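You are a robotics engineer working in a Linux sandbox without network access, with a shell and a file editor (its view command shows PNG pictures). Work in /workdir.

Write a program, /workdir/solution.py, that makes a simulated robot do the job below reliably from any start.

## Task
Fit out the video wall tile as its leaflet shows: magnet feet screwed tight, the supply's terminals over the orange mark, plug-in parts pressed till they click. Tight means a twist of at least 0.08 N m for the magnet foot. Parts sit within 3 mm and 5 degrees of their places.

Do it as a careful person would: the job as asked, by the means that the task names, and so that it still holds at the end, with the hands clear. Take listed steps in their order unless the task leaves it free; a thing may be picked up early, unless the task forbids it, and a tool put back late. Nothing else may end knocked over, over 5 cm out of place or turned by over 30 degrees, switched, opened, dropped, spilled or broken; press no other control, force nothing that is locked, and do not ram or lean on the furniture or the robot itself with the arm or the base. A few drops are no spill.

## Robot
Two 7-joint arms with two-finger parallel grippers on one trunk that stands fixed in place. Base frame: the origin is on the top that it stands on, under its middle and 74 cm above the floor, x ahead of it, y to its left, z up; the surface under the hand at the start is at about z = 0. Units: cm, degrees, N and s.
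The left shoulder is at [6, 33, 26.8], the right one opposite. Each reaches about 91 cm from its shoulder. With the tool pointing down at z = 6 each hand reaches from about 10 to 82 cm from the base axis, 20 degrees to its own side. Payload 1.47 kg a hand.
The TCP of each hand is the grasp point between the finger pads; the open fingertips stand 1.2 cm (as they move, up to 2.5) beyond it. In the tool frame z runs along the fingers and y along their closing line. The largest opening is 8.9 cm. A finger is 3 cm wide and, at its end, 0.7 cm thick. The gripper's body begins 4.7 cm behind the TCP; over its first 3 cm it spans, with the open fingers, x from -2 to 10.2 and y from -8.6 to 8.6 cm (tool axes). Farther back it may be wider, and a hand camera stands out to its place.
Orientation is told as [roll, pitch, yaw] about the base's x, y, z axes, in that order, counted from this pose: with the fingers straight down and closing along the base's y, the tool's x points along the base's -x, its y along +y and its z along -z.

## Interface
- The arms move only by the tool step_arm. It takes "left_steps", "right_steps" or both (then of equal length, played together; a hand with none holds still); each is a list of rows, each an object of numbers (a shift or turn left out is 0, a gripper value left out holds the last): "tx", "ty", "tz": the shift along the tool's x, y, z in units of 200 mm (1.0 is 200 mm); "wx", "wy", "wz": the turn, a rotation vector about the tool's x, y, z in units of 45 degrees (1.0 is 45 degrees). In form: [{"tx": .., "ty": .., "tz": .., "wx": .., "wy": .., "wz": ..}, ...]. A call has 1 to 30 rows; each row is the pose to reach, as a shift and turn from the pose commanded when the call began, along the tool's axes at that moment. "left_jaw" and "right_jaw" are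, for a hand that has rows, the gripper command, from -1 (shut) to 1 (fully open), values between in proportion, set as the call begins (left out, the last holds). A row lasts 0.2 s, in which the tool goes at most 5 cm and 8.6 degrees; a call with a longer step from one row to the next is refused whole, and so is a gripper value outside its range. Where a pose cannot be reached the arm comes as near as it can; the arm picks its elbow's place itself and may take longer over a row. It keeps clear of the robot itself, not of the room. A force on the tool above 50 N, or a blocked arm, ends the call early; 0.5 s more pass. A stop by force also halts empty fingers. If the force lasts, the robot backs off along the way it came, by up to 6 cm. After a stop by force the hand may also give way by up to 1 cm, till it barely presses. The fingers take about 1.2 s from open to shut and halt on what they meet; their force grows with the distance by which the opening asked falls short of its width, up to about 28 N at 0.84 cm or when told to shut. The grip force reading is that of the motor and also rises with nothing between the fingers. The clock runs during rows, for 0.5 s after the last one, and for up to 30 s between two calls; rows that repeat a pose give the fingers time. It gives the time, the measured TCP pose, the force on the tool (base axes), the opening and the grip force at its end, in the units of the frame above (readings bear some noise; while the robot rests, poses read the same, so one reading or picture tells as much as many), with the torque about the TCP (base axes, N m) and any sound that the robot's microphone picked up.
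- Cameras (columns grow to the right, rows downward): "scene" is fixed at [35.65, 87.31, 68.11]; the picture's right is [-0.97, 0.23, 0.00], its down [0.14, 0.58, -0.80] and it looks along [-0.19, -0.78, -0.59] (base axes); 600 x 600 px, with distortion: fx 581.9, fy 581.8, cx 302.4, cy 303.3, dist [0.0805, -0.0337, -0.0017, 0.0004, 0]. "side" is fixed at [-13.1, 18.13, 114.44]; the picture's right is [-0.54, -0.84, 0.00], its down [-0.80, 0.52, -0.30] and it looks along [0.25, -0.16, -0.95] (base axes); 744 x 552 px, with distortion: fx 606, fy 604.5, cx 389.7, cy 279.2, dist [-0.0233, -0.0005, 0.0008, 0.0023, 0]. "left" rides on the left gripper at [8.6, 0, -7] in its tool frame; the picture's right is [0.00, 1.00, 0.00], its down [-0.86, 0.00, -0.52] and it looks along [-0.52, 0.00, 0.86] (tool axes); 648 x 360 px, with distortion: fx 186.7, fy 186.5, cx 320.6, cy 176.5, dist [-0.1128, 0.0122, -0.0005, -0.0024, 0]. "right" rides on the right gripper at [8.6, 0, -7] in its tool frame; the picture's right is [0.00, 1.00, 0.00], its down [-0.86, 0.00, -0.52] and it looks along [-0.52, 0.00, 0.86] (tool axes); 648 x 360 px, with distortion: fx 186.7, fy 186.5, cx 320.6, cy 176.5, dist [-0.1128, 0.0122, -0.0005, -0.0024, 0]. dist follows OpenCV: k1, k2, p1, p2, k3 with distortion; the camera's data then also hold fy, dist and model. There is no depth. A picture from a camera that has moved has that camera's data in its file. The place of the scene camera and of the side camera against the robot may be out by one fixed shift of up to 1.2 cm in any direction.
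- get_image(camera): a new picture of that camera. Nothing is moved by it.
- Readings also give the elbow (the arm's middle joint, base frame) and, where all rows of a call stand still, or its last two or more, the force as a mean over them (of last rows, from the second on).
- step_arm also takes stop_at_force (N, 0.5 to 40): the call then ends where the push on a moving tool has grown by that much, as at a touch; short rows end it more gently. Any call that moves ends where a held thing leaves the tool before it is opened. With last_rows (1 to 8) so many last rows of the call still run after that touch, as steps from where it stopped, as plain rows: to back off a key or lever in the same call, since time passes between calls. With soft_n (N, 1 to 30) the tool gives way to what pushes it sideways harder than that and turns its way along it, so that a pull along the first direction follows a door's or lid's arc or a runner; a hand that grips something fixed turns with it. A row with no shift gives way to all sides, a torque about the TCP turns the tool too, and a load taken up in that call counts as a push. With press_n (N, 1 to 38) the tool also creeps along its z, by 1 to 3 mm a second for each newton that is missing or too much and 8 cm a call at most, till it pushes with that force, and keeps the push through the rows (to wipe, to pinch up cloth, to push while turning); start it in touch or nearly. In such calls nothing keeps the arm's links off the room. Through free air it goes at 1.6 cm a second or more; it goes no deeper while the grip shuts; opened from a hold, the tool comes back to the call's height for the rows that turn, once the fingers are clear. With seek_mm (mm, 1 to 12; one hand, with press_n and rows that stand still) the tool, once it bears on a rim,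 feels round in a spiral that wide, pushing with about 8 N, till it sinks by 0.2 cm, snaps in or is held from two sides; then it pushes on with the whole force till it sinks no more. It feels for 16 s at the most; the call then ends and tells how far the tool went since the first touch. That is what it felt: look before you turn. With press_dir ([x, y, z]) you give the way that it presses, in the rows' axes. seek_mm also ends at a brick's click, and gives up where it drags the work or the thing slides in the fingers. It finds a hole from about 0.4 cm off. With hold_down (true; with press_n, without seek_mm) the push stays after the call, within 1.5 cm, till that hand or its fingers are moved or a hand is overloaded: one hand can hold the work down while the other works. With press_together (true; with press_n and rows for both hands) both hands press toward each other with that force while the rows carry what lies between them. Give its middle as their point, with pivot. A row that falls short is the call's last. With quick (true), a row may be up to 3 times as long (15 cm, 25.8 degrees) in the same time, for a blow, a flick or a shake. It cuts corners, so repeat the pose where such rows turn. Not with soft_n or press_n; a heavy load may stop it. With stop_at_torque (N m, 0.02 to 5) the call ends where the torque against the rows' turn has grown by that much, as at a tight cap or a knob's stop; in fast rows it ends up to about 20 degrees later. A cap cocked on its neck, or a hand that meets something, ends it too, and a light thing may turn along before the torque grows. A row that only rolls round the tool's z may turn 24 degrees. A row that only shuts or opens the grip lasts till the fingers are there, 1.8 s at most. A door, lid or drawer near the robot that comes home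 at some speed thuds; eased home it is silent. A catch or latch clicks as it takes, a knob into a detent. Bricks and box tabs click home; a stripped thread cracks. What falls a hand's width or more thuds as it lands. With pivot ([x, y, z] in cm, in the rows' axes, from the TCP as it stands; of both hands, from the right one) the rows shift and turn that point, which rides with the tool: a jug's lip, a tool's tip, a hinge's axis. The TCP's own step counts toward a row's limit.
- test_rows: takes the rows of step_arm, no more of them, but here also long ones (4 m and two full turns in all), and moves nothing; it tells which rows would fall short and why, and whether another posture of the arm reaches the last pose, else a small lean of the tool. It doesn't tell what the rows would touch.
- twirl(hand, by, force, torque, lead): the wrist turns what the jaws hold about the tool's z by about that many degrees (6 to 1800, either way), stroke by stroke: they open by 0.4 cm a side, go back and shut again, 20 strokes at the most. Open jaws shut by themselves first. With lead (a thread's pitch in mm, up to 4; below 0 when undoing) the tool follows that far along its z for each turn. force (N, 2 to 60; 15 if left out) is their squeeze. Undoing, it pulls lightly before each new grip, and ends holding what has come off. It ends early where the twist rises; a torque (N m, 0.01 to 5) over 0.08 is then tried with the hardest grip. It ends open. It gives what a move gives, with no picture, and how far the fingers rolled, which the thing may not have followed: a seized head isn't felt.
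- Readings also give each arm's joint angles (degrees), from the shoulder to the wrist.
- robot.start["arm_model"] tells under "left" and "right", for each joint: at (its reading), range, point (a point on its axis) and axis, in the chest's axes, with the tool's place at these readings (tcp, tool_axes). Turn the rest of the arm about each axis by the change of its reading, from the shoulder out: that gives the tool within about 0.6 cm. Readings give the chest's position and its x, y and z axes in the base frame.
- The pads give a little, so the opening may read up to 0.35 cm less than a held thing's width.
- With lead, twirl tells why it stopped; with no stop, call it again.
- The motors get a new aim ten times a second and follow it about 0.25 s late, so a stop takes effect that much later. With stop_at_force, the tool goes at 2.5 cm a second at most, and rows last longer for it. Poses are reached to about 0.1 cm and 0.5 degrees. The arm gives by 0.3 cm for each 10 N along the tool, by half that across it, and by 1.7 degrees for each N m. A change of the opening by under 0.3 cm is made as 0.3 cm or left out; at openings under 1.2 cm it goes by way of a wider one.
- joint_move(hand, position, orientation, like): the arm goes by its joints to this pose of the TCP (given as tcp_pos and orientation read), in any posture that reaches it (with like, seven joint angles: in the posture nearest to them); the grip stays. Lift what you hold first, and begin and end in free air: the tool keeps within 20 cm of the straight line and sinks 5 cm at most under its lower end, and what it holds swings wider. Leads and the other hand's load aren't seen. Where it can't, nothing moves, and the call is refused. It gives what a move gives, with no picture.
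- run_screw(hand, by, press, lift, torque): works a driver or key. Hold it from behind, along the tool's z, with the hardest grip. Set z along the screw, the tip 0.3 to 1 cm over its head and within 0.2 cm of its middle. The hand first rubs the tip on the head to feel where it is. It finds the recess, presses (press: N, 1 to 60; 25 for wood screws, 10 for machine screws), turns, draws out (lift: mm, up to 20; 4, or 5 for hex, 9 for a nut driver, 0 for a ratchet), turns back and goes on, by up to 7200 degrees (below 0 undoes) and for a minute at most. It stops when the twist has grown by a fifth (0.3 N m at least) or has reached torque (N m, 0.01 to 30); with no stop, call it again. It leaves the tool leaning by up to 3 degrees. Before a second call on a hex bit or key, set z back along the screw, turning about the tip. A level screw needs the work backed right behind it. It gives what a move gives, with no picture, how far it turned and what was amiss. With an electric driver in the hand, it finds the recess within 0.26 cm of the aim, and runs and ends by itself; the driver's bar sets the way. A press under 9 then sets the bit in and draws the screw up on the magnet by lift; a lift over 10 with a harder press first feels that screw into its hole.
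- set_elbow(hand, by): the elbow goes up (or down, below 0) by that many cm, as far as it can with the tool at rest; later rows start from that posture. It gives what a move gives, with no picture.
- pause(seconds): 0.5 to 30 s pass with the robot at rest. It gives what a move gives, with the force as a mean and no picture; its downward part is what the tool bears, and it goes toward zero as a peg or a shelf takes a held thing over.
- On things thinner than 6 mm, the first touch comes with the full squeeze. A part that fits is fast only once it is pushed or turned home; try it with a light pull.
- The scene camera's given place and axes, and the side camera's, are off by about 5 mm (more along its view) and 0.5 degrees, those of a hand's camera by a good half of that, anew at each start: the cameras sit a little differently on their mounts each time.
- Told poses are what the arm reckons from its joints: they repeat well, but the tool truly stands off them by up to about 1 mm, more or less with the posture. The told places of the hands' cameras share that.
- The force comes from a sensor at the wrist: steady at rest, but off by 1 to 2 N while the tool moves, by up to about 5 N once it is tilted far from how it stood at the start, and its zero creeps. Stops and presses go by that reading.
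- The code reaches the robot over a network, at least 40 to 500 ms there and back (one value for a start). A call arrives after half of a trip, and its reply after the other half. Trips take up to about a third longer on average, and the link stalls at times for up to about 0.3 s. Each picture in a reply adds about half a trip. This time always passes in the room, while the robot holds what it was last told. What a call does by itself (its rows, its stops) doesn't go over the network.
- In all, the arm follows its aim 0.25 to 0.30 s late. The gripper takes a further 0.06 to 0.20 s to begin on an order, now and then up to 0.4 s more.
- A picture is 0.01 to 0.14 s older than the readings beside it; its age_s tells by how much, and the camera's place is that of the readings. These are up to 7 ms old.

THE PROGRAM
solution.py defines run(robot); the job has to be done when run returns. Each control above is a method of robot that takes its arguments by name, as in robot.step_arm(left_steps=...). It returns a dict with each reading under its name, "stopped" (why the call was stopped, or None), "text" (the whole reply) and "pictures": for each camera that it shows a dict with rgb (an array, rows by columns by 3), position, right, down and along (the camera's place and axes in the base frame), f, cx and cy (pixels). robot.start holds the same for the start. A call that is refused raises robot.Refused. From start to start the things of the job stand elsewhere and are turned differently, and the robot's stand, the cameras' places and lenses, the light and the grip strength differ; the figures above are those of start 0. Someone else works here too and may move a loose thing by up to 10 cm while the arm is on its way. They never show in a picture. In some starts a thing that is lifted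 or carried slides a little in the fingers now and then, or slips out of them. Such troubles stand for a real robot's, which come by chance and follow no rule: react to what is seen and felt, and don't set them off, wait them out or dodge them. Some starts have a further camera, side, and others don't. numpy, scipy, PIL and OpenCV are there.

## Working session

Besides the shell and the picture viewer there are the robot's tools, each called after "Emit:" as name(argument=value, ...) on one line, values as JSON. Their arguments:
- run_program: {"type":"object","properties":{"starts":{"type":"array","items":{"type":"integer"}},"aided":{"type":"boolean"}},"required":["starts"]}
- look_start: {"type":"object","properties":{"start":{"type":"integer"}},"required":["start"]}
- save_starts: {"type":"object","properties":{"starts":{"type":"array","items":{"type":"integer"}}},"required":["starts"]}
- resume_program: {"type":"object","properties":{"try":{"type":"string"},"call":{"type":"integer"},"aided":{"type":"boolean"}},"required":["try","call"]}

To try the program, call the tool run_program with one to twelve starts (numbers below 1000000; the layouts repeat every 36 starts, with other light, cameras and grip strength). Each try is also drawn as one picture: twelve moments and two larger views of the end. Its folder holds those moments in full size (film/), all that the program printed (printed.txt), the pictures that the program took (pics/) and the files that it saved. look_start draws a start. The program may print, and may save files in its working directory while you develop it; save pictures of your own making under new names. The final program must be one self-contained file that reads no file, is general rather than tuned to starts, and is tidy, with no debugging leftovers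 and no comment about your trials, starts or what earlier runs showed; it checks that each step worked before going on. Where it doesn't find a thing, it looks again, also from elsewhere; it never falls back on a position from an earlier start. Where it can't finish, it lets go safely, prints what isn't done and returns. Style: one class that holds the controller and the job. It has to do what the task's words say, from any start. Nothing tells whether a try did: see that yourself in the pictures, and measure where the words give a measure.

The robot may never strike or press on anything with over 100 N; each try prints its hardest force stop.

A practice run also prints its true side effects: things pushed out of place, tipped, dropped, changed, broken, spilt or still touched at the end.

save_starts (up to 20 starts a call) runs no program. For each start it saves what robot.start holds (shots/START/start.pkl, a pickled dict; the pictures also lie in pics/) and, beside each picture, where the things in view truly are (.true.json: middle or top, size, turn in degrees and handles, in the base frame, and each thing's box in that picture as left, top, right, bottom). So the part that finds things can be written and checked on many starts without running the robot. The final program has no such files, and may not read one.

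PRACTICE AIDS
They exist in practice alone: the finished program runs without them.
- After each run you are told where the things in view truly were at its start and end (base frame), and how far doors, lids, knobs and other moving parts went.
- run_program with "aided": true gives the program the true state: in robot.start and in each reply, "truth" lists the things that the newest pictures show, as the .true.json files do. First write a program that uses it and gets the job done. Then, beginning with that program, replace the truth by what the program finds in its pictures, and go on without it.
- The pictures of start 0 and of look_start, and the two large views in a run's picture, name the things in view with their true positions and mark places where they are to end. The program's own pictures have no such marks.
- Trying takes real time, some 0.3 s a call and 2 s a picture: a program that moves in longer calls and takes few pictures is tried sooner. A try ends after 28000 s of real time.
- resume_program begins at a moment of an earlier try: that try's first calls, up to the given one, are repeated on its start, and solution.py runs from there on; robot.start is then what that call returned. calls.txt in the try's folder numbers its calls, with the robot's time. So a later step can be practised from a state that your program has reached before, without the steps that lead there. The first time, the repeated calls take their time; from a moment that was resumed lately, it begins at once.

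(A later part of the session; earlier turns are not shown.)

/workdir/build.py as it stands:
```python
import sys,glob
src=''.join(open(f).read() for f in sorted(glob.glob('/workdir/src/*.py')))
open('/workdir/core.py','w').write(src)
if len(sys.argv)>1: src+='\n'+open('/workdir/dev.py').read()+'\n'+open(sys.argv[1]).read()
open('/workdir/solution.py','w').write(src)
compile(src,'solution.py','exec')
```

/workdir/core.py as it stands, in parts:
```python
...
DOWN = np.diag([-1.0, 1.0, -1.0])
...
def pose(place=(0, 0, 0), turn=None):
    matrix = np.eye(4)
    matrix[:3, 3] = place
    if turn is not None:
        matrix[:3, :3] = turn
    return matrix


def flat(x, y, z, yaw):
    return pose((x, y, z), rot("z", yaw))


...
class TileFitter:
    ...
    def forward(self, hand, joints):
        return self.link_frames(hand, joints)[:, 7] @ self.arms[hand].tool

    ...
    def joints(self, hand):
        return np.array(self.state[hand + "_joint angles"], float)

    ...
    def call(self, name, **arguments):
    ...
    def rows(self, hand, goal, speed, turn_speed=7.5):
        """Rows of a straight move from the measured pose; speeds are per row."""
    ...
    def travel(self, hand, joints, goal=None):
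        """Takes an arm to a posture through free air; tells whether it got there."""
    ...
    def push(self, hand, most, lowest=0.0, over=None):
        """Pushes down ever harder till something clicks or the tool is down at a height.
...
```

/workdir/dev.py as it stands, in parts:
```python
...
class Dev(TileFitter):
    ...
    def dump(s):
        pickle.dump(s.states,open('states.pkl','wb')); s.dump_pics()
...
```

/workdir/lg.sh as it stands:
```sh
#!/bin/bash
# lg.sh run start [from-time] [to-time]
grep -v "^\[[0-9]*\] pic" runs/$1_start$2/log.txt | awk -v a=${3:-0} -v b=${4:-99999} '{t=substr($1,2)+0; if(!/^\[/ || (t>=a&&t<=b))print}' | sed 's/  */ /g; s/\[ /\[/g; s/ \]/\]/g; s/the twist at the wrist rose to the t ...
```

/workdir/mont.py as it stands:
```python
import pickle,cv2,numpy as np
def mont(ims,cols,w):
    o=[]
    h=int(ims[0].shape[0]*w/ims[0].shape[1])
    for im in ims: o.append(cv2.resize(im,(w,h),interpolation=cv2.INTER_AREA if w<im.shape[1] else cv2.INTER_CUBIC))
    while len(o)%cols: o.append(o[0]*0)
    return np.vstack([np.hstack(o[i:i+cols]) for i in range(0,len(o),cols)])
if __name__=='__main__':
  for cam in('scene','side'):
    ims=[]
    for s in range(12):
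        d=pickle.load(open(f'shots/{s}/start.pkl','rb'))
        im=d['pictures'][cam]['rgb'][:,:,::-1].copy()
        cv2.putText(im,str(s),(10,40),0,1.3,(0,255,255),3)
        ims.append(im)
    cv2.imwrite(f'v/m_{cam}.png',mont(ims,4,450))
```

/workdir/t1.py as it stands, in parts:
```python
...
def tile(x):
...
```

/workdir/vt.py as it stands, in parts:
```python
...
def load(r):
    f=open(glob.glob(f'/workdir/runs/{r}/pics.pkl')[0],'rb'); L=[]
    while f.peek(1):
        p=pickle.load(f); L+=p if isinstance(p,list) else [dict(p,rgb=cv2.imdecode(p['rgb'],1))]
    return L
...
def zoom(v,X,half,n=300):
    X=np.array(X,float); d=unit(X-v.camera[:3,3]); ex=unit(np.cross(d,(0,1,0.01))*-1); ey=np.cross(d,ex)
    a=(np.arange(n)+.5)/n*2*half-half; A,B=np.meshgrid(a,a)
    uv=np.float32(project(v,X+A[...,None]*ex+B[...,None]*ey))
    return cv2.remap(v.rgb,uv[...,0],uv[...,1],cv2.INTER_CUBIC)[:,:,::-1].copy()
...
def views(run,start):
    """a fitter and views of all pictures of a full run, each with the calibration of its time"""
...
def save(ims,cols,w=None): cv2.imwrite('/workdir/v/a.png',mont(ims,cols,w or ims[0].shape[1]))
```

```bash
cd /workdir; awk 'NR%5==0' mon.txt | tail -12 | tr '\n' ';'; cat > sb.sh <<'E'
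#!/bin/bash
# setbacks only
for s in ${@:2}; do echo "== $s"; ./lg.sh $1 $s | grep -v "\] -- \|TRUE\|in hand\|measured\| at \[\|\] take \|\] rim\|\] probe\|\] turned\|\] seated\|\] meet\|\] push.*snap\| fitted$" | sed 's/it is not where it was thought to be/notthere/; s/none was known, so the table was searched again/SURVEY/; s/the fingers did not get hold of it/nohold/; s/it slipped out of the fingers/SLIP/; s/the arm cannot come down there/nodown/; s/no camera gets a view of it/noview/; s/locating //; s/carrying //; s/power //; s/receiving //; s/mean None //' | cut -c1-150 | awk '{k=$0; sub(/^\[[0-9]*\] /,"",k); if(k==p){n++} else {if(n)printf " x%d",n+1; printf "\n%s",$0; n=0}; p=k} END{if(n)printf " x%d",n+1; print ""}' | awk 'NF{ if(length(l)+length($0)<190) l=l" | "$0; else {print l; l=$0}} END{print l}'; done
E
chmod +x sb.sh; ./sb.sh 025 37 57 63 48 45 44
```

```text
06:35:30 1274 0.41 13;06:45:30 1124 0.51 11;06:55:30 881 0.42 8;07:05:30 685 0.13 5;07:15:30 661 0.74 5;== 37
 | [49] tight 3.13 99 | [126] > step_arm l stop_at_force=12 tcp [13.84 -26.74 4.28] F [0.3 0.5 0.] M [-0.05 0.02 0.03] w 1.3 | {'left hand out of reach, approached as far as 
[126] pin: it is caught | [134] LOST in joint_move [array([-34.88, -42.46, 38.93]), array([14.63, 7.03, 8.86])] stopped (left hand): the held thing left the tool; the commanded
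[134] pin: SLIP | [1184] push [-4.5 -1.8 23.2] 0.12 4 | [1200] top right 0.09 | [1255] push [-4.6 -1.9 24.5] 0.1 4 | [1286] top left 0.13
[1325] refused right [41.37 -26.08 14.13] [64.36 -19. -31.01 157.33 105.84 -24.17 88.84] 2 | [1382] refused right [39.01 -37.37 15.74] [45.53 -30.05 -30.56 159.67 113.81 -28.66 -71.86] 2
[1685] push [-3.8 2.8 37.7] 0.18 7 | [1699] top right 0.25 | [1925] pin: it has turned in the fingers
[1934] LOST in joint_move [array([28.59, -6.32, 13.09]), array([23.11, 62.41, 38.84])] stopped (right hand): the held thing left the tool; the command | [1934] pin: SLIP
[2174] handle: it does not go into its socket
[2177] LOST in step_arm [array([23.01, -62.44, 38.79]), array([38.65, -23.57, 13.57])] stopped in row 10 (left hand): the held thing left the tool; th | [2177] handle: SLIP
[2213] handle: it is caught | [2216] > joint_move r tcp [38.56 -22.77 9.29] F [-4.4 4.2 -0.1] M [-0.16 -0.22 -0.73] w 1.69 | stopped (right hand): passed its limit at 50 N (the rea
[2216] no travel right True [51.86 41.62 0. 76.46 0. 61.92 51.86] | [2216] handle: there is no free way for the arm
[2218] > joint_move r tcp [38.58 -20.56 9.59] F [-4. 5.9 -1.3] M [-0.14 -0.21 -0.9] w 2.52 | stopped (right hand): passed its limit at 50 N (the readi
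[2218] no travel right True [51.97 41.4 0. 76.85 0. 61.76 -128.04] | [2218] handle: there is no free way for the arm
[2221] LOST in joint_move [array([40.01, -15.5 , 12.85]), array([23.13, 62.47, 38.79])] stopped (right hand): the held thing left the tool; the comman | [2221] handle: SLIP
[2299] handle: it is caught | [2302] > joint_move l tcp [39.12 -19.83 10.91] F [-30.9 -17.7 -1.4] M [-0.16 0.24 -0.8] w 2.16 | {'heard': 'pop'}
[2302] no travel left True [20.08 3.7 -0. 133.55 0. 42.75 20.09] | [2302] handle: there is no free way for the arm
[2303] LOST in step_arm [array([22.98, -62.44, 38.84]), array([43.26, -17.52, 12.6])] stopped in row 4 (left hand): the held thing left the tool; the  | [2303] handle: SLIP
[2403] handle: it does not meet its socket x3
[2531] LOST in joint_move [array([36.8 , 6.34, 13.5]), array([23.06, 62.4 , 38.82])] stopped (right hand): the held thing left the tool; the commanded | [2531] handle: SLIP
[2568] handle: it does not meet its socket x3
[2688] LOST in joint_move [array([48.49, 18.21, 16.17]), array([23.06, 62.4 , 38.82])] stopped (right hand): the held thing left the tool; the command | [2688] handle: SLIP
[2768] handle: it does not meet its socket
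[2780] LOST in joint_move [array([48.01, 21.56, 12.05]), array([23.05, 62.49, 38.86])] stopped (right hand): the held thing left the tool; the command | [2780] handle: SLIP
[2821] handle: it does not meet its socket | [2821] gave up on the handle | [2850] not fitted: handle (1)
== 57
 | [622] no travel left False [-60. -25.36 -0. 115.01 -0. 90.34 -0.] | [622] foot: there is no free way for the arm | [622] no travel left False [-60. -25.36 -0. 115.01 -0. 90.34 -0.]
[622] foot: there is no free way for the arm | [622] no travel left False [-60. -25.36 -0. 115.01 -0. 90.34 -0.] | [622] foot: there is no free way for the arm
[622] no travel left False [-60. -25.36 -0. 115.01 -0. 90.34 -0.] | [622] foot: there is no free way for the arm | [622] no travel left False [-60. -25.36 -0. 115.01 -0. 90.34 -0.]
[622] foot: there is no free way for the arm | [622] no travel left False [-60. -25.36 -0. 115.01 -0. 90.34 -0.] | [622] foot: there is no free way for the arm
[622] no travel left False [-60. -25.36 -0. 115.01 -0. 90.34 -0.] | [622] foot: there is no free way for the arm | [632] refused left [23. 62.44 38.8] [-60. -25.36 -0. 115.01 -0. 90.34 -0.] 2
[632] refused left [17.05 68.12 36.97] [-86.85 -12.08 8.45 104.96 8.05 97.62 28.] 1 | [632] refused left [13.11 70.62 36.06] [-100.28 -5.44 12.67 99.93 12.07 101.26 42.] 0
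[632] no travel left True [-60. -25.36 -0. 115.01 -0. 90.34 -0.] | [632] foot: there is no free way for the arm | [636] refused left [23. 62.44 38.8] [-60. -25.36 -0. 115.01 -0. 90.34 -0.] 2
[636] refused left [16.15 71.22 37.38] [-88.4 -3.98 6.3 96.26 10.6 101.52 27.95] 1 | [639] refused left [16.15 71.22 37.38] [-88.4 -3.98 6.3 96.26 10.6 101.52 27.95] 0
[639] no travel left True [-60. -25.36 -0. 115.01 -0. 90.34 -0.] | [639] foot: there is no free way for the arm | [643] refused left [23. 62.44 38.8] [-60. -25.36 -0. 115.01 -0. 90.34 -0.] 2
[643] refused left [18.1 70.16 40.65] [-80.25 -6.13 2.9 93.06 8.05 103.42 21.45] 1 | [643] refused left [14.17 73.77 40.89] [-90.38 3.49 4.35 82.08 12.07 109.96 32.17] 0
[643] no travel left True [-60. -25.36 -0. 115.01 -0. 90.34 -0.] | [643] foot: there is no free way for the arm | [650] refused left [23. 62.44 38.8] [-60. -25.36 -0. 115.01 -0. 90.34 -0.] 2
[650] refused left [11.41 74.31 39.89] [-94.4 5.12 2.05 82.51 16.1 110.92 32.7] 1 | [653] refused left [11.41 74.31 39.89] [-94.4 5.12 2.05 82.51 16.1 110.92 32.7] 0
[653] no travel left True [-60. -25.36 -0. 115.01 -0. 90.34 -0.] | [653] foot: there is no free way for the arm | [656] refused left [23. 62.44 38.8] [-60. -25.36 -0. 115.01 -0. 90.34 -0.] 2
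[656] refused left [13.37 71.23 33.25] [-87.65 4.17 2.05 94.06 9.9 107.22 39.65] 1 | [656] refused left [6.39 74.01 29.82] [-101.47 18.94 3.07 83.58 14.85 115.66 59.47] 0
[656] no travel left True [-60. -25.36 -0. 115.01 -0. 90.34 -0.] | [656] foot: there is no free way for the arm | [661] refused left [23. 62.44 38.8] [-60. -25.36 -0. 115.01 -0. 90.34 -0.] 2
[661] refused left [15.8 70.43 39.66] [-88.65 -5.68 5.95 94.36 10.85 104.02 14.75] 1 | [663] refused left [15.8 70.43 39.66] [-88.65 -5.68 5.95 94.36 10.85 104.02 14.75] 0
[663] no travel left True [-60. -25.36 -0. 115.01 -0. 90.34 -0.] | [663] foot: there is no free way for the arm | [663] refused left [23. 62.44 38.8] [-60. -25.36 -0. 115.01 -0. 90.34 -0.] 2
[663] refused left [18.2 68.52 39.43] [-84.8 -10.38 8.05 99.31 7.85 100.72 11.2] 1 | [663] refused left [14.69 71.4 39.58] [-97.2 -2.89 12.07 91.45 11.77 105.91 16.8] 0
[663] no travel left True [-60. -25.36 -0. 115.01 -0. 90.34 -0.] | [663] foot: there is no free way for the arm | [663] refused left [23. 62.44 38.8] [-60. -25.36 -0. 115.01 -0. 90.34 -0.] 2
[663] refused left [18.2 68.52 39.43] [-84.8 -10.38 8.05 99.31 7.85 100.72 11.2] 1 | [663] refused left [14.69 71.4 39.58] [-97.2 -2.89 12.07 91.45 11.77 105.91 16.8] 0
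[663] no travel left True [-60. -25.36 -0. 115.01 -0. 90.34 -0.] | [663] foot: there is no free way for the arm | [663] refused left [23. 62.44 38.8] [-60. -25.36 -0. 115.01 -0. 90.34 -0.] 2
[663] refused left [18.2 68.52 39.43] [-84.8 -10.38 8.05 99.31 7.85 100.72 11.2] 1 | [663] refused left [14.69 71.4 39.58] [-97.2 -2.89 12.07 91.45 11.77 105.91 16.8] 0
[663] no travel left True [-60. -25.36 -0. 115.01 -0. 90.34 -0.] | [663] foot: there is no free way for the arm | [663] refused left [23. 62.44 38.8] [-60. -25.36 -0. 115.01 -0. 90.34 -0.] 2
[663] refused left [18.2 68.52 39.43] [-84.8 -10.38 8.05 99.31 7.85 100.72 11.2] 1 | [663] refused left [14.69 71.4 39.58] [-97.2 -2.89 12.07 91.45 11.77 105.91 16.8] 0
[663] no travel left True [-60. -25.36 -0. 115.01 -0. 90.34 -0.] | [663] foot: there is no free way for the arm | [663] refused left [23. 62.44 38.8] [-60. -25.36 -0. 115.01 -0. 90.34 -0.] 2
[663] refused left [18.2 68.52 39.43] [-84.8 -10.38 8.05 99.31 7.85 100.72 11.2] 1 | [663] refused left [14.69 71.4 39.58] [-97.2 -2.89 12.07 91.45 11.77 105.91 16.8] 0
[663] no travel left True [-60. -25.36 -0. 115.01 -0. 90.34 -0.] | [663] foot: there is no free way for the arm | [663] refused left [23. 62.44 38.8] [-60. -25.36 -0. 115.01 -0. 90.34 -0.] 2
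[663] refused left [18.2 68.52 39.43] [-84.8 -10.38 8.05 99.31 7.85 100.72 11.2] 1 | [663] refused left [14.69 71.4 39.58] [-97.2 -2.89 12.07 91.45 11.77 105.91 16.8] 0
[663] no travel left True [-60. -25.36 -0. 115.01 -0. 90.34 -0.] | [663] foot: there is no free way for the arm | [663] refused left [23. 62.44 38.8] [-60. -25.36 -0. 115.01 -0. 90.34 -0.] 2
[663] refused left [18.2 68.52 39.43] [-84.8 -10.38 8.05 99.31 7.85 100.72 11.2] 1 | [663] refused left [14.69 71.4 39.58] [-97.2 -2.89 12.07 91.45 11.77 105.91 16.8] 0
[663] no travel left True [-60. -25.36 -0. 115.01 -0. 90.34 -0.] | [663] foot: there is no free way for the arm | [663] gave up on the foot
[663] refused left [23. 62.44 38.8] [-60. -25.36 -0. 115.01 -0. 90.34 -0.] 2 | [663] refused left [18.2 68.52 39.43] [-84.8 -10.38 8.05 99.31 7.85 100.72 11.2] 1
[663] refused left [14.69 71.4 39.58] [-97.2 -2.89 12.07 91.45 11.77 105.91 16.8] 0 | [663] no travel left True [-60. -25.36 -0. 115.01 -0. 90.34 -0.] | [663] there is no free way for the arm
[663] refused left [23. 62.44 38.8] [-60. -25.36 -0. 115.01 -0. 90.34 -0.] 2 | [663] refused left [18.2 68.52 39.43] [-84.8 -10.38 8.05 99.31 7.85 100.72 11.2] 1
[663] refused left [14.69 71.4 39.58] [-97.2 -2.89 12.07 91.45 11.77 105.91 16.8] 0 | [663] no travel left True [-60. -25.36 -0. 115.01 -0. 90.34 -0.] | [663] there is no free way for the arm
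[663] refused left [23. 62.44 38.8] [-60. -25.36 -0. 115.01 -0. 90.34 -0.] 2 | [663] refused left [18.2 68.52 39.43] [-84.8 -10.38 8.05 99.31 7.85 100.72 11.2] 1
[663] refused left [14.69 71.4 39.58] [-97.2 -2.89 12.07 91.45 11.77 105.91 16.8] 0 | [663] no travel left True [-60. -25.36 -0. 115.01 -0. 90.34 -0.] | [663] there is no free way for the arm
[686] refused left [23. 62.44 38.8] [-60. -25.36 -0. 115.01 -0. 90.34 -0.] 2 | [686] refused left [18.19 68.51 39.4] [-84.8 -10.38 8. 99.36 7.9 100.72 11.25] 1
[686] refused left [14.67 71.39 39.54] [-97.2 -2.89 12. 91.53 11.85 105.91 16.87] 0 | [686] no travel left True [-60. -25.36 -0. 115.01 -0. 90.34 -0.]
[696] not fitted: foot (2), hub board (1), card (1), hub cover (1), supply (1), power inlet (1), power outlet (1), side lock (2), pin (2), carryi
== 63
 | [530] foot: notthere | [794] foot: nodown | [1232] push [-5. -4.6 24.5] 0.12 7 | [1247] top right 0.09 | [1329] push [-2.1 2.1 12.3] -0.01 2 | [1345] top left 0.25
[1352] push [-4.2 2.6 25.4] 0.52 9 | [1366] top left 0.24 | [1374] push [-1.2 0. 24.7] 0.51 9 | [1399] top right 0.1
[1563] refused right [17.8 33.94 8.78] [80.02 51.05 -0. 64.28 -0. 64.67 120.95] 2 | [1564] refused right [17.8 33.94 8.78] [80.02 51.05 -0. 64.28 -0. 64.67 120.95] 1
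[1566] refused right [17.8 33.94 8.78] [80.02 51.05 -0. 64.28 -0. 64.67 120.95] 0 | [1566] no travel right True [80.02 51.05 -0. 64.28 -0. 64.67 120.95]
[1566] side lock: there is no free way for the arm | [1583] refused right [17.81 35.82 8.45] [80.27 57.21 -0. 53.89 -0. 68.9 31.04] 2
[1585] refused right [17.81 35.82 8.45] [80.27 57.21 -0. 53.89 -0. 68.9 31.04] 1 | [1586] refused right [17.81 35.82 8.45] [80.27 57.21 -0. 53.89 -0. 68.9 31.04] 0
[1586] no travel right True [80.27 57.21 -0. 53.89 -0. 68.9 31.04] | [1586] side lock: there is no free way for the arm
[1704] refused right [17.47 34.26 8.91] [77.54 46.21 -0.23 74.4 13.25 54.42 110.73] 2 | [1706] refused right [17.47 34.26 8.91] [77.54 46.21 -0.23 74.4 13.25 54.42 110.73] 1
[1708] refused right [17.47 34.26 8.91] [77.54 46.21 -0.23 74.4 13.25 54.42 110.73] 0 | [1708] no travel right True [77.54 46.21 -0.23 74.4 13.25 54.42 110.73]
[1708] side lock: there is no free way for the arm | [1735] side lock: nodown x2
[1810] > step_arm l stop_at_force=5 tcp [17.55 35.44 5.28] F [-0.6 -0.9 -0.7] M [0.07 -0.06 -0.02] w 6.8 | {'left hand out of reach, approached as far | [1812] side lock: nohold
[1859] refused left [17.83 35.85 8.45] [49.14 -38.69 -40.03 170.56 146.17 -46.26 -90.09] 2 | [1861] refused left [17.83 35.85 8.45] [49.14 -38.69 -40.03 170.56 146.17 -46.26 -90.09] 1
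[1862] refused left [17.83 35.85 8.45] [49.14 -38.69 -40.03 170.56 146.17 -46.26 -90.09] 0 | [1862] no travel left True [49.14 -38.69 -40.03 170.56 146.17 -46.26 -90.09]
[1862] side lock: there is no free way for the arm | [1912] side lock: nodown | [1947] refused right [17.68 34.09 8.78] [80.15 51.4 -0. 63.67 -0. 64.93 120.96] 2
[1950] refused right [17.68 34.09 8.78] [80.15 51.4 -0. 63.67 -0. 64.93 120.96] 1 | [1952] refused right [17.68 34.09 8.78] [80.15 51.4 -0. 63.67 -0. 64.93 120.96] 0
[1952] no travel right True [80.15 51.4 -0. 63.67 -0. 64.93 120.96] | [1952] side lock: there is no free way for the arm | [2224] pin: the fingers had no room to take it
[2319] push [-1.1 -0.9 21.6] -0.14 9 | [2332] top right 0.55
[2348] > step_arm r tcp [47.22 6.4 8.37] F [-1.5 -2.1 3.6] M [-0.11 -0.06 0.] w 0.0 | stopped in row 1 (right hand): the arm was blocked  | [2348] push [-2.3 5.2 42.7] 0.83 18
[2358] top right 0.53 | [2375] > step_arm r tcp [47.14 6.39 8.37] F [-2.4 -2. 3.5] M [-0.08 -0.08 0.01] w 0.0 | stopped in row 1 (right hand): the arm was blocked 
[2375] push [-1.3 5.8 41.7] 0.83 18 | [2385] top right 0.54
[2401] > step_arm r tcp [47.17 6.38 8.35] F [-1.9 -2.3 3.6] M [-0.02 -0.01 0.01] w 0.0 | stopped in row 1 (right hand): the arm was blocked  | [2401] push [-0.2 6.2 42.] 0.81 18
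[2404] pin: it is not fast in its seat | [2420] pin: notthere | [2433] pin: the fingers had no room to take it x6 | [2505] pin: notthere | [2521] pin: the fingers had no room to take it x2
[2651] pin: nohold | [2671] pin: notthere | [2695] pin: the fingers had no room to take it | [2720] width 1.27 | [2722] pin: nohold | [2742] pin: notthere x2
[2774] pin: the fingers had no room to take it | [2793] pin: notthere | [2793] gave up on the pin | [2807] not fitted: pin (2), handle (1)
== 48
 | [85] refused right [19.38 33.17 9.61] [78.58 49.27 0. 66.06 0. 64.67 33.5] 2 | [87] refused right [19.38 33.17 9.61] [78.58 49.27 0. 66.06 0. 64.67 33.5] 1
[88] refused right [19.38 33.17 9.61] [78.58 49.27 0. 66.06 0. 64.67 33.5] 0 | [88] no travel right True [78.58 49.27 0. 66.06 0. 64.67 33.5] | [88] foot: there is no free way for the arm
[633] refused right [19.38 33.16 9.64] [78.58 49.26 0. 66.04 0. 64.7 123.48] 2 | [635] refused right [19.38 33.16 9.64] [78.58 49.26 0. 66.04 0. 64.7 123.48] 1
[637] refused right [19.38 33.16 9.64] [78.58 49.26 0. 66.04 0. 64.7 123.48] 0 | [637] no travel right True [78.58 49.26 0. 66.04 0. 64.7 123.48] | [637] foot: there is no free way for the arm
[899] refused right [19.38 33.17 9.6] [78.58 49.28 0. 66.07 0. 64.65 18.5] 2 | [901] refused right [19.38 33.17 9.6] [78.58 49.28 0. 66.07 0. 64.65 18.5] 1
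[902] refused right [19.38 33.17 9.6] [78.58 49.28 0. 66.07 0. 64.65 18.5] 0 | [902] no travel right True [78.58 49.28 0. 66.07 0. 64.65 18.5] | [902] foot: there is no free way for the arm
[916] refused right [19.36 33.17 9.64] [78.59 49.26 0. 66.03 0. 64.7 -41.5] 2 | [917] refused right [19.36 33.17 9.64] [78.59 49.26 0. 66.03 0. 64.7 -41.5] 1
[920] refused right [19.36 33.17 9.64] [78.59 49.26 0. 66.03 0. 64.7 -41.5] 0 | [920] no travel right True [78.59 49.26 0. 66.03 0. 64.7 -41.5] | [920] foot: there is no free way for the arm
[934] refused right [19.37 33.17 9.64] [78.58 49.27 0. 66.02 0. 64.71 -56.49] 2 | [935] refused right [19.37 33.17 9.64] [78.58 49.27 0. 66.02 0. 64.71 -56.49] 1
[937] refused right [19.37 33.17 9.64] [78.58 49.27 0. 66.02 0. 64.71 -56.49] 0 | [937] no travel right True [78.58 49.27 0. 66.02 0. 64.71 -56.49]
[937] foot: there is no free way for the arm | [950] refused right [19.37 33.18 9.64] [78.59 49.29 0. 65.98 0. 64.72 108.51] 2
[952] refused right [19.37 33.18 9.64] [78.59 49.29 0. 65.98 0. 64.72 108.51] 1 | [954] refused right [19.37 33.18 9.64] [78.59 49.29 0. 65.98 0. 64.72 108.51] 0
[954] no travel right True [78.59 49.29 0. 65.98 0. 64.72 108.51] | [954] foot: there is no free way for the arm | [969] refused right [19.37 33.17 9.64] [78.59 49.26 0. 66.04 0. 64.7 48.5] 2
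[971] refused right [19.37 33.17 9.64] [78.59 49.26 0. 66.04 0. 64.7 48.5] 1 | [972] refused right [19.37 33.17 9.64] [78.59 49.26 0. 66.04 0. 64.7 48.5] 0
[972] no travel right True [78.59 49.26 0. 66.04 0. 64.7 48.5] | [972] foot: there is no free way for the arm | [987] refused right [19.38 33.17 9.64] [78.58 49.29 0. 65.99 0. 64.72 138.5] 2
[990] refused right [19.38 33.17 9.64] [78.58 49.29 0. 65.99 0. 64.72 138.5] 1 | [992] refused right [19.38 33.17 9.64] [78.58 49.29 0. 65.99 0. 64.72 138.5] 0
[992] no travel right True [78.58 49.29 0. 65.99 0. 64.72 138.5] | [992] foot: there is no free way for the arm | [1026] foot: notthere
[1079] > step_arm r tcp [19.46 33.1 9.26] F [-0.6 -0.3 -0.4] M [0.03 -0.09 -0.01] w 2.01 | {'right hand out of reach, approached as far as the arm can | [1079] foot: it is caught
[1377] push [-1.2 1. 37.8] 0.02 15 | [1392] top left 0.27 | [1482] push [-2.3 -1.5 37.6] 0.32 12 | [1497] top right 0.46
[1506] > step_arm r tcp [38.17 1.11 7.52] F [-0.9 -0.2 0.7] M [0.03 -0.14 -0.02] w 0.0 | stopped in row 1 (right hand): passed its limit at 50 N (the  | [1506] push [-10.1 -12. 31.] 0.7 8
[1526] top left 0.45 | [1608] push [-1.3 -2.4 24.4] 0.0 9 | [1625] top right 0.11 | [1670] refused right [22.98 -62.45 38.8] [-60. -25.37 0. 115.03 0. 90.34 0.01] 2
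[1672] refused right [22.98 -62.45 38.8] [-60. -25.37 0. 115.03 0. 90.34 0.01] 1 | [1672] refused right [15.97 -66.52 38.92] [-72.12 -23.51 -1.1 113.36 -0.17 90.12 0.19] 0
[1672] no travel right True [-60. -25.37 0. 115.03 0. 90.34 0.01] | [1672] supply: there is no free way for the arm
[1672] refused right [22.98 -62.45 38.8] [-60. -25.37 0. 115.03 0. 90.34 0.01] 2 | [1672] refused right [16.06 -66.51 38.96] [-70.6 -23.53 -2.15 113.31 -0.55 90.12 0.8] 1
[1672] refused right [12.22 -67.94 39.03] [-75.9 -22.62 -3.22 112.46 -0.82 90.01 1.2] 0 | [1672] no travel right True [-60. -25.37 0. 115.03 0. 90.34 0.01]
[1672] supply: there is no free way for the arm | [1672] refused right [22.98 -62.45 38.8] [-60. -25.37 0. 115.03 0. 90.34 0.01] 2
[1672] refused right [16.06 -66.51 38.96] [-70.6 -23.53 -2.15 113.31 -0.55 90.12 0.8] 1 | [1672] refused right [12.22 -67.94 39.03] [-75.9 -22.62 -3.22 112.46 -0.82 90.01 1.2] 0
[1672] no travel right True [-60. -25.37 0. 115.03 0. 90.34 0.01] | [1672] supply: there is no free way for the arm
[1672] refused right [22.98 -62.45 38.8] [-60. -25.37 0. 115.03 0. 90.34 0.01] 2 | [1672] refused right [16.06 -66.51 38.96] [-70.6 -23.53 -2.15 113.31 -0.55 90.12 0.8] 1
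[1672] refused right [12.22 -67.94 39.03] [-75.9 -22.62 -3.22 112.46 -0.82 90.01 1.2] 0 | [1672] no travel right True [-60. -25.37 0. 115.03 0. 90.34 0.01]
[1672] supply: there is no free way for the arm | [1672] refused right [22.98 -62.45 38.8] [-60. -25.37 0. 115.03 0. 90.34 0.01] 2
[1672] refused right [16.06 -66.51 38.96] [-70.6 -23.53 -2.15 113.31 -0.55 90.12 0.8] 1 | [1672] refused right [12.22 -67.94 39.03] [-75.9 -22.62 -3.22 112.46 -0.82 90.01 1.2] 0
[1672] no travel right True [-60. -25.37 0. 115.03 0. 90.34 0.01] | [1672] supply: there is no free way for the arm
[1672] refused right [22.98 -62.45 38.8] [-60. -25.37 0. 115.03 0. 90.34 0.01] 2 | [1672] refused right [16.06 -66.51 38.96] [-70.6 -23.53 -2.15 113.31 -0.55 90.12 0.8] 1
[1672] refused right [12.22 -67.94 39.03] [-75.9 -22.62 -3.22 112.46 -0.82 90.01 1.2] 0 | [1672] no travel right True [-60. -25.37 0. 115.03 0. 90.34 0.01]
[1672] supply: there is no free way for the arm | [1672] refused right [22.98 -62.45 38.8] [-60. -25.37 0. 115.03 0. 90.34 0.01] 2
[1672] refused right [16.06 -66.51 38.96] [-70.6 -23.53 -2.15 113.31 -0.55 90.12 0.8] 1 | [1672] refused right [12.22 -67.94 39.03] [-75.9 -22.62 -3.22 112.46 -0.82 90.01 1.2] 0
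[1672] no travel right True [-60. -25.37 0. 115.03 0. 90.34 0.01] | [1672] supply: there is no free way for the arm
[1672] refused right [22.98 -62.45 38.8] [-60. -25.37 0. 115.03 0. 90.34 0.01] 2 | [1672] refused right [16.06 -66.51 38.96] [-70.6 -23.53 -2.15 113.31 -0.55 90.12 0.8] 1
[1672] refused right [12.22 -67.94 39.03] [-75.9 -22.62 -3.22 112.46 -0.82 90.01 1.2] 0 | [1672] no travel right True [-60. -25.37 0. 115.03 0. 90.34 0.01]
[1672] supply: there is no free way for the arm | [1672] refused right [22.98 -62.45 38.8] [-60. -25.37 0. 115.03 0. 90.34 0.01] 2
[1672] refused right [16.06 -66.51 38.96] [-70.6 -23.53 -2.15 113.31 -0.55 90.12 0.8] 1 | [1672] refused right [12.22 -67.94 39.03] [-75.9 -22.62 -3.22 112.46 -0.82 90.01 1.2] 0
[1672] no travel right True [-60. -25.37 0. 115.03 0. 90.34 0.01] | [1672] supply: there is no free way for the arm
[1672] refused right [22.98 -62.45 38.8] [-60. -25.37 0. 115.03 0. 90.34 0.01] 2 | [1672] refused right [16.06 -66.51 38.96] [-70.6 -23.53 -2.15 113.31 -0.55 90.12 0.8] 1
[1672] refused right [12.22 -67.94 39.03] [-75.9 -22.62 -3.22 112.46 -0.82 90.01 1.2] 0 | [1672] no travel right True [-60. -25.37 0. 115.03 0. 90.34 0.01]
[1672] supply: there is no free way for the arm | [1672] refused right [22.98 -62.45 38.8] [-60. -25.37 0. 115.03 0. 90.34 0.01] 2
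[1672] refused right [16.06 -66.51 38.96] [-70.6 -23.53 -2.15 113.31 -0.55 90.12 0.8] 1 | [1672] refused right [12.22 -67.94 39.03] [-75.9 -22.62 -3.22 112.46 -0.82 90.01 1.2] 0
[1672] no travel right True [-60. -25.37 0. 115.03 0. 90.34 0.01] | [1672] supply: there is no free way for the arm
[1672] refused right [22.98 -62.45 38.8] [-60. -25.37 0. 115.03 0. 90.34 0.01] 2 | [1672] refused right [16.06 -66.51 38.96] [-70.6 -23.53 -2.15 113.31 -0.55 90.12 0.8] 1
[1672] refused right [12.22 -67.94 39.03] [-75.9 -22.62 -3.22 112.46 -0.82 90.01 1.2] 0 | [1672] no travel right True [-60. -25.37 0. 115.03 0. 90.34 0.01]
[1672] supply: there is no free way for the arm | [1672] refused right [22.98 -62.45 38.8] [-60. -25.37 0. 115.03 0. 90.34 0.01] 2
[1672] refused right [16.06 -66.51 38.96] [-70.6 -23.53 -2.15 113.31 -0.55 90.12 0.8] 1 | [1672] refused right [12.22 -67.94 39.03] [-75.9 -22.62 -3.22 112.46 -0.82 90.01 1.2] 0
[1672] no travel right True [-60. -25.37 0. 115.03 0. 90.34 0.01] | [1672] supply: there is no free way for the arm
[1672] refused right [22.98 -62.45 38.8] [-60. -25.37 0. 115.03 0. 90.34 0.01] 2 | [1672] refused right [16.06 -66.51 38.96] [-70.6 -23.53 -2.15 113.31 -0.55 90.12 0.8] 1
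[1672] refused right [12.22 -67.94 39.03] [-75.9 -22.62 -3.22 112.46 -0.82 90.01 1.2] 0 | [1672] no travel right True [-60. -25.37 0. 115.03 0. 90.34 0.01]
[1672] supply: there is no free way for the arm | [1672] refused right [22.98 -62.45 38.8] [-60. -25.37 0. 115.03 0. 90.34 0.01] 2
[1672] refused right [16.06 -66.51 38.96] [-70.6 -23.53 -2.15 113.31 -0.55 90.12 0.8] 1 | [1672] refused right [12.22 -67.94 39.03] [-75.9 -22.62 -3.22 112.46 -0.82 90.01 1.2] 0
[1672] no travel right True [-60. -25.37 0. 115.03 0. 90.34 0.01] | [1672] supply: there is no free way for the arm
[1672] refused right [22.98 -62.45 38.8] [-60. -25.37 0. 115.03 0. 90.34 0.01] 2 | [1672] refused right [16.06 -66.51 38.96] [-70.6 -23.53 -2.15 113.31 -0.55 90.12 0.8] 1
[1672] refused right [12.22 -67.94 39.03] [-75.9 -22.62 -3.22 112.46 -0.82 90.01 1.2] 0 | [1672] no travel right True [-60. -25.37 0. 115.03 0. 90.34 0.01]
[1672] supply: there is no free way for the arm | [1672] refused right [22.98 -62.45 38.8] [-60. -25.37 0. 115.03 0. 90.34 0.01] 2
[1672] refused right [16.06 -66.51 38.96] [-70.6 -23.53 -2.15 113.31 -0.55 90.12 0.8] 1 | [1672] refused right [12.22 -67.94 39.03] [-75.9 -22.62 -3.22 112.46 -0.82 90.01 1.2] 0
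[1672] no travel right True [-60. -25.37 0. 115.03 0. 90.34 0.01] | [1672] supply: there is no free way for the arm
[1672] refused right [22.98 -62.45 38.8] [-60. -25.37 0. 115.03 0. 90.34 0.01] 2 | [1672] refused right [16.06 -66.51 38.96] [-70.6 -23.53 -2.15 113.31 -0.55 90.12 0.8] 1
[1672] refused right [12.22 -67.94 39.03] [-75.9 -22.62 -3.22 112.46 -0.82 90.01 1.2] 0 | [1672] no travel right True [-60. -25.37 0. 115.03 0. 90.34 0.01]
[1672] supply: there is no free way for the arm | [1672] refused right [22.98 -62.45 38.8] [-60. -25.37 0. 115.03 0. 90.34 0.01] 2
[1672] refused right [16.06 -66.51 38.96] [-70.6 -23.53 -2.15 113.31 -0.55 90.12 0.8] 1 | [1672] refused right [12.22 -67.94 39.03] [-75.9 -22.62 -3.22 112.46 -0.82 90.01 1.2] 0
[1672] no travel right True [-60. -25.37 0. 115.03 0. 90.34 0.01] | [1672] supply: there is no free way for the arm
[1672] refused right [22.98 -62.45 38.8] [-60. -25.37 0. 115.03 0. 90.34 0.01] 2 | [1672] refused right [16.06 -66.51 38.96] [-70.6 -23.53 -2.15 113.31 -0.55 90.12 0.8] 1
[1672] refused right [12.22 -67.94 39.03] [-75.9 -22.62 -3.22 112.46 -0.82 90.01 1.2] 0 | [1672] no travel right True [-60. -25.37 0. 115.03 0. 90.34 0.01]
[1672] supply: there is no free way for the arm | [1672] gave up on the supply | [1672] refused right [22.98 -62.45 38.8] [-60. -25.37 0. 115.03 0. 90.34 0.01] 2
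[1672] refused right [16.06 -66.51 38.96] [-70.6 -23.53 -2.15 113.31 -0.55 90.12 0.8] 1 | [1672] refused right [12.22 -67.94 39.03] [-75.9 -22.62 -3.22 112.46 -0.82 90.01 1.2] 0
[1672] no travel right True [-60. -25.37 0. 115.03 0. 90.34 0.01] | [1672] there is no free way for the arm | [1672] refused right [22.98 -62.45 38.8] [-60. -25.37 0. 115.03 0. 90.34 0.01] 2
[1672] refused right [16.06 -66.51 38.96] [-70.6 -23.53 -2.15 113.31 -0.55 90.12 0.8] 1 | [1672] refused right [12.22 -67.94 39.03] [-75.9 -22.62 -3.22 112.46 -0.82 90.01 1.2] 0
[1672] no travel right True [-60. -25.37 0. 115.03 0. 90.34 0.01] | [1672] there is no free way for the arm | [1672] refused right [22.98 -62.45 38.8] [-60. -25.37 0. 115.03 0. 90.34 0.01] 2
[1672] refused right [16.06 -66.51 38.96] [-70.6 -23.53 -2.15 113.31 -0.55 90.12 0.8] 1 | [1672] refused right [12.22 -67.94 39.03] [-75.9 -22.62 -3.22 112.46 -0.82 90.01 1.2] 0
[1672] no travel right True [-60. -25.37 0. 115.03 0. 90.34 0.01] | [1672] there is no free way for the arm
[1732] not fitted: supply (1), power inlet (1), power outlet (1), side lock (2), pin (2), handle (1)
== 45
 | [641] width 0.0 | [645] foot: nohold | [970] foot: it has turned in the fingers | [1012] foot: notthere x2 | [1039] foot: the fingers had no room to take it | [1039] foot: noview
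[1062] foot: notthere x2 | [1138] > step_arm r tcp [46.56 8.09 5.43] F [0.6 1.5 0.] M [-0.2 0.1 0.01] w 3.61 | {'heard': 'thud'} | [1144] foot: the fingers had no room to take it
[1164] foot: notthere x3 | [1241] foot: noview | [1260] foot: notthere x2 | [1292] foot: the fingers had no room to take it | [1313] foot: notthere x2
[1335] foot: the fingers had no room to take it | [1357] foot: notthere x2 | [1381] gave up on the foot
[1396] not fitted: foot (1), hub board (1), card (1), hub cover (1), supply (1), power inlet (1), power outlet (1), side lock (2), pin (2), carry
== 44
 | [780] foot: it has turned in the fingers | [1224] push [-2.2 -3.1 23.9] 0.04 7 | [1240] top right 0.11 | [1299] push [-1. -2.3 23.3] 0.1 10 | [1314] top right 0.1
[1672] side lock: it has turned in the fingers | [1818] pin: it has turned in the fingers | [1906] push [-1.3 0.2 21.7] -0.13 9 | [1921] top left 0.46
[1940] > step_arm l tcp [47.07 -8.35 7.89] F [1.4 0.9 0.1] M [-0.11 0.18 0.] w 0.0 | stopped in row 1 (left hand): passed its limit at 50 N (the readi
[2023] pin: it has turned in the fingers | [2220] the tile is fitted out
```

```bash
cd /workdir && export OMP_NUM_THREADS=1 OPENBLAS_NUM_THREADS=1 && sed -i 's/| cut -c1-150 | awk/| grep -v "refused\\|no travel" | cut -c1-130 | awk/; s/print l}'"'"'; done/print l}'"'"' | head -c ${CAP:-1500}; echo; done/' sb.sh; grep -n "" runs/025_start57/calls.txt | awk '{if($2>585&&$2<640)printf "%s %s %s; ",$1,$2,$4}' | sed 's/[0-9]*://g'; echo; ./lg.sh 025 57 590 621;  grep "" runs/025_start48/calls.txt | awk '{if($2>76&&$2<90||$2>1640&&$2<1675)printf "%s %s %s; ",$1,$2,$4}'; echo; ./lg.sh 025 48 1626 1669; python3 - <<'E'
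from vt import *
for st,n in((57,3),(48,3)):
    P=load(f'025_start{st}')
    for p in [p for p in P if p['rd']['time']<1675][-n:]: print(st,p['rd']['time'],p['tag'],p['cam'],p['rd']['left_joint angles'],p['rd']['right_joint angles'])
E
```

```text
134 585.1 joint_move; 135 587.5 step_arm; 136 589.0 pause; 137 589.5 get_image; 138 592.8 joint_move; 139 595.1 joint_move; 140 598.0 joint_move; 141 599.5 pause; 142 600.0 get_image; 143 604.1 step_arm; 144 605.4 joint_move; 145 608.3 joint_move; 146 608.8 test_rows; 147 610.3 pause; 148 610.7 get_image; 149 612.2 step_arm; 150 615.8 step_arm; 151 617.6 step_arm; 152 619.5 step_arm; 153 621.5 step_arm; 154 631.7 joint_move; 155 635.7 joint_move; 156 639.0 joint_move; 
[600] measured 0 [19.74 26.66 1.17] [1.73 1.72 0.87] 0.0
[610] take right fit 1.96 3.46 [0.04 0.] 0.8 0.0
37 76.6 pause; 38 76.9 get_image; 39 80.3 joint_move; 40 81.6 pause; 41 81.8 get_image; 42 85.4 step_arm; 43 87.0 joint_move; 44 88.5 joint_move; 652 1641.5 step_arm; 653 1643.9 joint_move; 654 1646.7 joint_move; 655 1649.6 joint_move; 656 1651.7 joint_move; 657 1654.3 joint_move; 658 1656.9 joint_move; 659 1657.1 test_rows; 660 1658.3 pause; 661 1658.6 get_image; 662 1659.7 step_arm; 663 1663.1 step_arm; 664 1665.0 step_arm; 665 1666.5 step_arm; 666 1668.3 step_arm; 667 1670.3 joint_move; 668 1672.0 joint_move; 
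[1626] hub cover fitted
[1626] -- power supply
[1638] measured 0 [12.57 -16.88 1.5] [1.64 1.63 1.38] 0.0
[1658] take left fit 4.4 5.9 [0.11 0.34] 0.79 0.75
57 589.0 examine right [-157.0, -10.4, -8.7, 101.7, -1.6, 88.5, 1.3] [76.7, 17.9, 3.3, 115.0, -5.7, 39.8, 24.1]
57 599.5 examine right [-156.9, -10.4, -8.7, 101.7, -1.6, 88.5, 1.3] [66.8, 42.2, 1.8, 75.6, 25.3, 74.9, 58.7]
57 610.3 take right [-156.9, -10.4, -8.7, 101.7, -1.6, 88.5, 1.3] [75.9, 35.3, 1.5, 89.7, -1.3, 55.2, -27.2]
48 1632.1 examine right [-60.8, -25.2, 0.7, 114.9, 0.3, 90.4, -0.3] [82.1, -39.8, 3.9, 167.9, -2.6, 58.2, 146.2]
48 1637.5 examine right [-60.8, -25.2, 0.7, 114.9, 0.3, 90.4, -0.3] [72.1, -15.4, 2.1, 154.2, 7.0, 65.5, 99.7]
48 1658.3 take left [81.4, 16.3, 1.3, 119.6, -0.8, 44.1, 151.9] [-157.0, -10.5, -8.8, 101.7, -1.4, 88.6, 1.5]
```

```bash
cd /workdir && cat > job2.py <<'E'
def run(robot):
    s=Dev(robot); s.tile=flat(36.5,1,0,0); s.leaflet=s.tile@pose((16.2,0,0))
    def jm(h,q,tag=''):
        q=np.array(q,float); T=s.forward(h,q)[0]; a=Rotation.from_matrix(T[:3,:3]@DOWN).as_euler('xyz',degrees=True)
        try: s.call('joint_move',hand=h,position=T[:3,3].tolist(),orientation=a.tolist(),like=q.tolist()); print(tag,h[0],'ok',s.joints(h).round())
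        except robot.Refused as e: print(tag,h[0],'REF',T[:3,3].round(),str(e)[:400])
    print(s.arms['left'].limits.T)
    s.travel('right',s.homes['right'][0]); s.travel('left',s.homes['left'][0]); s.travel('left',s.homes['left'][1]); print(s.joints('left'))
    s.travel('right',np.array([70,35,0,90,0,55,0.]))
    jm('right',[78.58,49.27,0,66.06,0,64.67,33.5],'goal')
    T=s.forward('right',np.array([78.58,49.27,0,66.06,0,64.67,33.5]))[0]
    print(robot.test_rows(right_steps=[s.rows('right',T,np.inf,np.inf)[-1]])['text'][:400])
    jm('right',[75.9,35.3,1.5,89.7,-1.3,55.2,-27.2],'near')
    jm('left',[-140,-10,0,102,0,89,0],'back'); jm('left',[-110,-20,0,110,0,90,0],'back'); jm('left',s.homes['left'][0],'home')
    jm('left',[-84.8,-10.38,8.05,99.31,7.85,100.72,11.2],'part')
    s.dump()
E
python3 build.py job2.py
```

```text
(no output)
```

Emit:
run_program(starts=[57], aided=true)

```text
start 57: the program ran to its end; ended at 29 s after 16 calls; force stops 0; side effects: none; picture: runs/026_start57/film.png
truly, at the start (base frame, cm): power supply middle [15.9, -16.6, 1.5], turned 84.0 degrees; hub cover middle [52.5, -26.2, 1.5], turned -8.0 degrees; magnet foot middle [16.9, 16.2, 1.2], turned 91.0 degrees; magnet foot middle [19.8, 26.7, 1.2], turned -119.0 degrees; magnet foot middle [32.6, 39.1, 1.2], turned 176.0 degrees; magnet foot middle [42.9, 43.6, 1.2], turned 27.0 degrees; locating pin middle [12.7, 6.4, 0.7], turned 72.0 degrees; locating pin middle [35.3, 21.7, 0.7], turned -70.0 degrees; side lock middle [64.6, 27.7, 0.8], turned 27.0 degrees; side lock middle [40.9, 24.8, 1.6], turned -90.0 degrees; power inlet middle [40.3, -34.5, 1.4], turned -101.0 degrees; power outlet middle [48.6, -38.8, 1.4], turned -83.0 degrees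; carrying handle middle [41.6, 18.3, 0.7], turned 169.0 degrees; hub board middle [35.9, -21.5, 0.9], turned -167.0 degrees; receiving card middle [16.4, -34.3, 0.8], turned 25.0 degrees; tile leaflet middle [62.4, 1.0, 13.3], turned -90.0 degrees
truly, at the end (base frame, cm): power supply middle [15.9, -16.6, 1.5], turned 84.0 degrees; hub cover middle [52.5, -26.2, 1.5], turned -8.0 degrees; magnet foot middle [16.9, 16.2, 1.2], turned 91.0 degrees; magnet foot middle [19.8, 26.7, 1.2], turned -119.0 degrees; magnet foot middle [32.6, 39.1, 1.2], turned 176.0 degrees; magnet foot middle [42.9, 43.6, 1.2], turned 27.0 degrees; locating pin middle [12.7, 6.4, 0.7], turned 72.0 degrees; locating pin middle [35.3, 21.7, 0.7], turned -70.0 degrees; side lock middle [64.6, 27.7, 0.8], turned 27.0 degrees; side lock middle [40.9, 24.8, 1.6], turned -90.0 degrees; power inlet middle [40.3, -34.5, 1.4], turned -101.0 degrees; power outlet middle [48.6, -38.8, 1.4], turned -83.0 degrees; carrying handle middle [41.6, 18.3, 0.7], turned 169.0 degrees; hub board middle [35.9, -21.5, 0.9], turned -167.0 degrees; receiving card middle [16.4, -34.3, 0.8], turned 25.0 degrees; magnet holder middle [28.5, 28.0, 0.7], turned -90.0 degrees
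[[-175. -116. -175.   -3. -175.  -95. -175.]
 [ 175.  118.  175.  181.  175.  178.  175.]]
[-160.7  -10.3   -5.4  101.5   -1.1   88.7    0.9]
goal r REF [19. 33. 10.] it found no way there; nothing moved
every row is in reach
near r ok [ 76.  35.   2.  90.  -2.  55. -27.]
back l ok [-136.  -10.   -4.  102.   -1.   89.    1.]
back l REF [-7. 68. 39.] it found no way there; nothing moved
home l REF [23. 62. 39.] it found no way there; nothing moved
part l REF [18. 69. 39.] it found no way there; nothing moved
```

```bash
cd /workdir && ./lg.sh 025 37 1990 2215 | cut -c1-110 | head -40; grep pic runs/025_start37/log.txt | awk '{t=substr($1,2)+0; if(t>1990&&t<2300)printf "%s %s %s; ",$1,$3,$4}'
```

```text
[2007] TRUE right [-0. -0.02 -0.07] tilt 1 0.22
[2007] in hand [-0.12 0.01] -4.73 0.5 0.61
[2013] rim 0.01
[2022] probe [0. 0.] [0.03 0.07] 0.09 0.33
[2024] push [-1. 0.8 9.7] snap 0.23 2
[2025] at [0. 0.02 0.07]
[2029] seated [0.18 0.] 0.54 0.54
[2029] locating pin fitted
[2029] -- carrying handle
[2040] measured 1 [57.36 7.52 0.7] [1.59 1.58 0.93] 90.0
[2048] take right give 1.24 2.74 [0.08 0.06] 0.86 0.62
[2073] TRUE right [0.05 0.03 -0.06] tilt 45 45.2
[2076] TRUE right [-0.02 0.02 -0.01] tilt 45 45.2
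[2076] meet [0.16 1.51] 0.87 [0.1 -0.12 -0.06] 3.02 [33.57 -0.68 14.22]
[2094] TRUE left [-0.05 0.02 -0.12] tilt 1 0.36
[2094] in hand [-0.03 0.06] 0.78 0.81 0.82
[2101] rim -0.09
[2111] probe [0. 0.] [0.03 0.01] -0.54 -0.48
[2121] probe [-0.08 -0.] [-0.01 0.02] -0.51 -0.47
[2130] probe [-0.12 -0.02] [-0.09 0.02] -0.49 -0.46
[2134] probe [0.12 -0.02] [0.03 0.01] -0.35 -0.35
[2138] probe [0.14 0.02] [0.06 0.] -0.34 -0.34
[2142] probe [-0.04 -0.08] [0.04 0.01] -0.34 -0.34
[2146] probe [-0.08 -0.08] [0.04 0.] -0.33 -0.33
[2150] probe [0.16 -0.02] [0.05 -0.01] -0.33 -0.33
[2153] probe [0.18 0.02] [0.06 0.] -0.33 -0.33
[2157] probe [0.16 0.06] [0.06 -0.01] -0.33 -0.33
[2161] probe [-0.12 -0.08] [0.05 -0.01] -0.33 -0.33
[2165] probe [-0.16 -0.06] [-0.08 0.] -0.33 -0.33
[2169] probe [0.16 -0.06] [0.06 -0.05] -0.37 -0.37
[2173] probe [-0.2 -0.] [-0.05 -0.01] -0.36 -0.36
[2174] carrying handle: it does not go into its socket
[2177] LOST in step_arm [array([23.01, -62.44, 38.79]), array([38.65, -23.57, 13.57])] stopped in row 10 (left
[2177] carrying handle: it slipped out of the fingers
[2177] -- carrying handle
[2188] measured 0 [38.49 -23.67 6.02] [1.46 1.45 1.22] 0.0
[2206] take right fit 1.4 2.9 [0.03 0.09] 0.89 1.67
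[2213] carrying handle: it is caught
[2007] 100 sight; [2029] 101 install; [2036] 102 examine; [2040] 103 examine; [2048] 104 take; [2073] 105 hand_over; [2076] 106 hand_over; [2094] 107 sight; [2182] 108 examine; [2188] 109 examine; [2206] 110 take; [2225] 111 examine; [2231] 112 examine; [2244] 113 examine; [2263] 114 examine; [2270] 115 examine; [2291] 116 take; 
```

```bash
cd /workdir && export OMP_NUM_THREADS=1 OPENBLAS_NUM_THREADS=1 && python3 - <<'E'
from vt import *
k,V=views('025',37)
for i in(101,107,108,109,110,111,116):
    print(i,V[i].rd['time'],[(t['name'][:6],t['centre'],t['tilt']) for t in V[i].truth if t['name'] in('carrying handle','video wall tile') or t['name']=='locating pin' and t['centre'][0]>35])
save([zoom(V[i],(38.5,-24,4.5),9,380) for i in(107,108,109,110)],4)
E
awk '{if($2>2093&&$2<2113)printf "%s %s; ",$1,$2}' runs/025_start37/calls.txt
```

```text
101 2028.7 [('locati', [42.1, -29.2, 4.2], 1), ('locati', [42.1, -18.9, 4.1], 2), ('carryi', [57.4, 7.5, 0.7], 90), ('video ', [31.5, -24.1, 2.2], 0)]
107 2094.5 [('locati', [42.1, -29.2, 4.2], 1), ('locati', [42.1, -18.9, 4.1], 2), ('carryi', [38.3, -24.1, 8.4], 1), ('video ', [31.5, -24.1, 2.2], 0)]
108 2181.6 [('locati', [42.4, -28.8, 5.5], 3), ('locati', [42.2, -18.4, 5.5], 3), ('carryi', [38.7, -23.6, 5.9], 3), ('video ', [31.8, -23.8, 3.0], 3)]
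109 2188.3 [('locati', [42.4, -28.8, 5.5], 3), ('locati', [42.2, -18.4, 5.5], 3), ('carryi', [38.7, -23.6, 5.9], 3), ('video ', [31.8, -23.8, 3.0], 3)]
110 2205.6 [('locati', [42.4, -28.8, 5.5], 3), ('locati', [42.2, -18.4, 5.5], 3), ('carryi', [38.7, -23.6, 5.9], 3), ('video ', [31.8, -23.8, 3.0], 3)]
111 2225.4 [('locati', [42.5, -28.5, 5.6], 4), ('locati', [42.1, -18.1, 5.6], 4), ('carryi', [38.7, -23.4, 6.0], 4), ('video ', [31.8, -23.6, 3.0], 4)]
116 2291.2 [('locati', [42.5, -28.5, 5.6], 4), ('locati', [42.1, -18.1, 5.6], 4), ('carryi', [38.7, -23.4, 6.0], 4), ('video ', [31.8, -23.6, 3.0], 4)]
1061 2093.4; 1062 2094.5; 1063 2094.7; 1064 2096.7; 1065 2097.6; 1066 2100.9; 1067 2101.7; 1068 2102.6; 1069 2103.4; 1070 2104.8; 1071 2105.6; 1072 2106.5; 1073 2107.3; 1074 2108.2; 1075 2109.0; 1076 2109.9; 1077 2110.7; 1078 2111.6; 1079 2112.5; 
```

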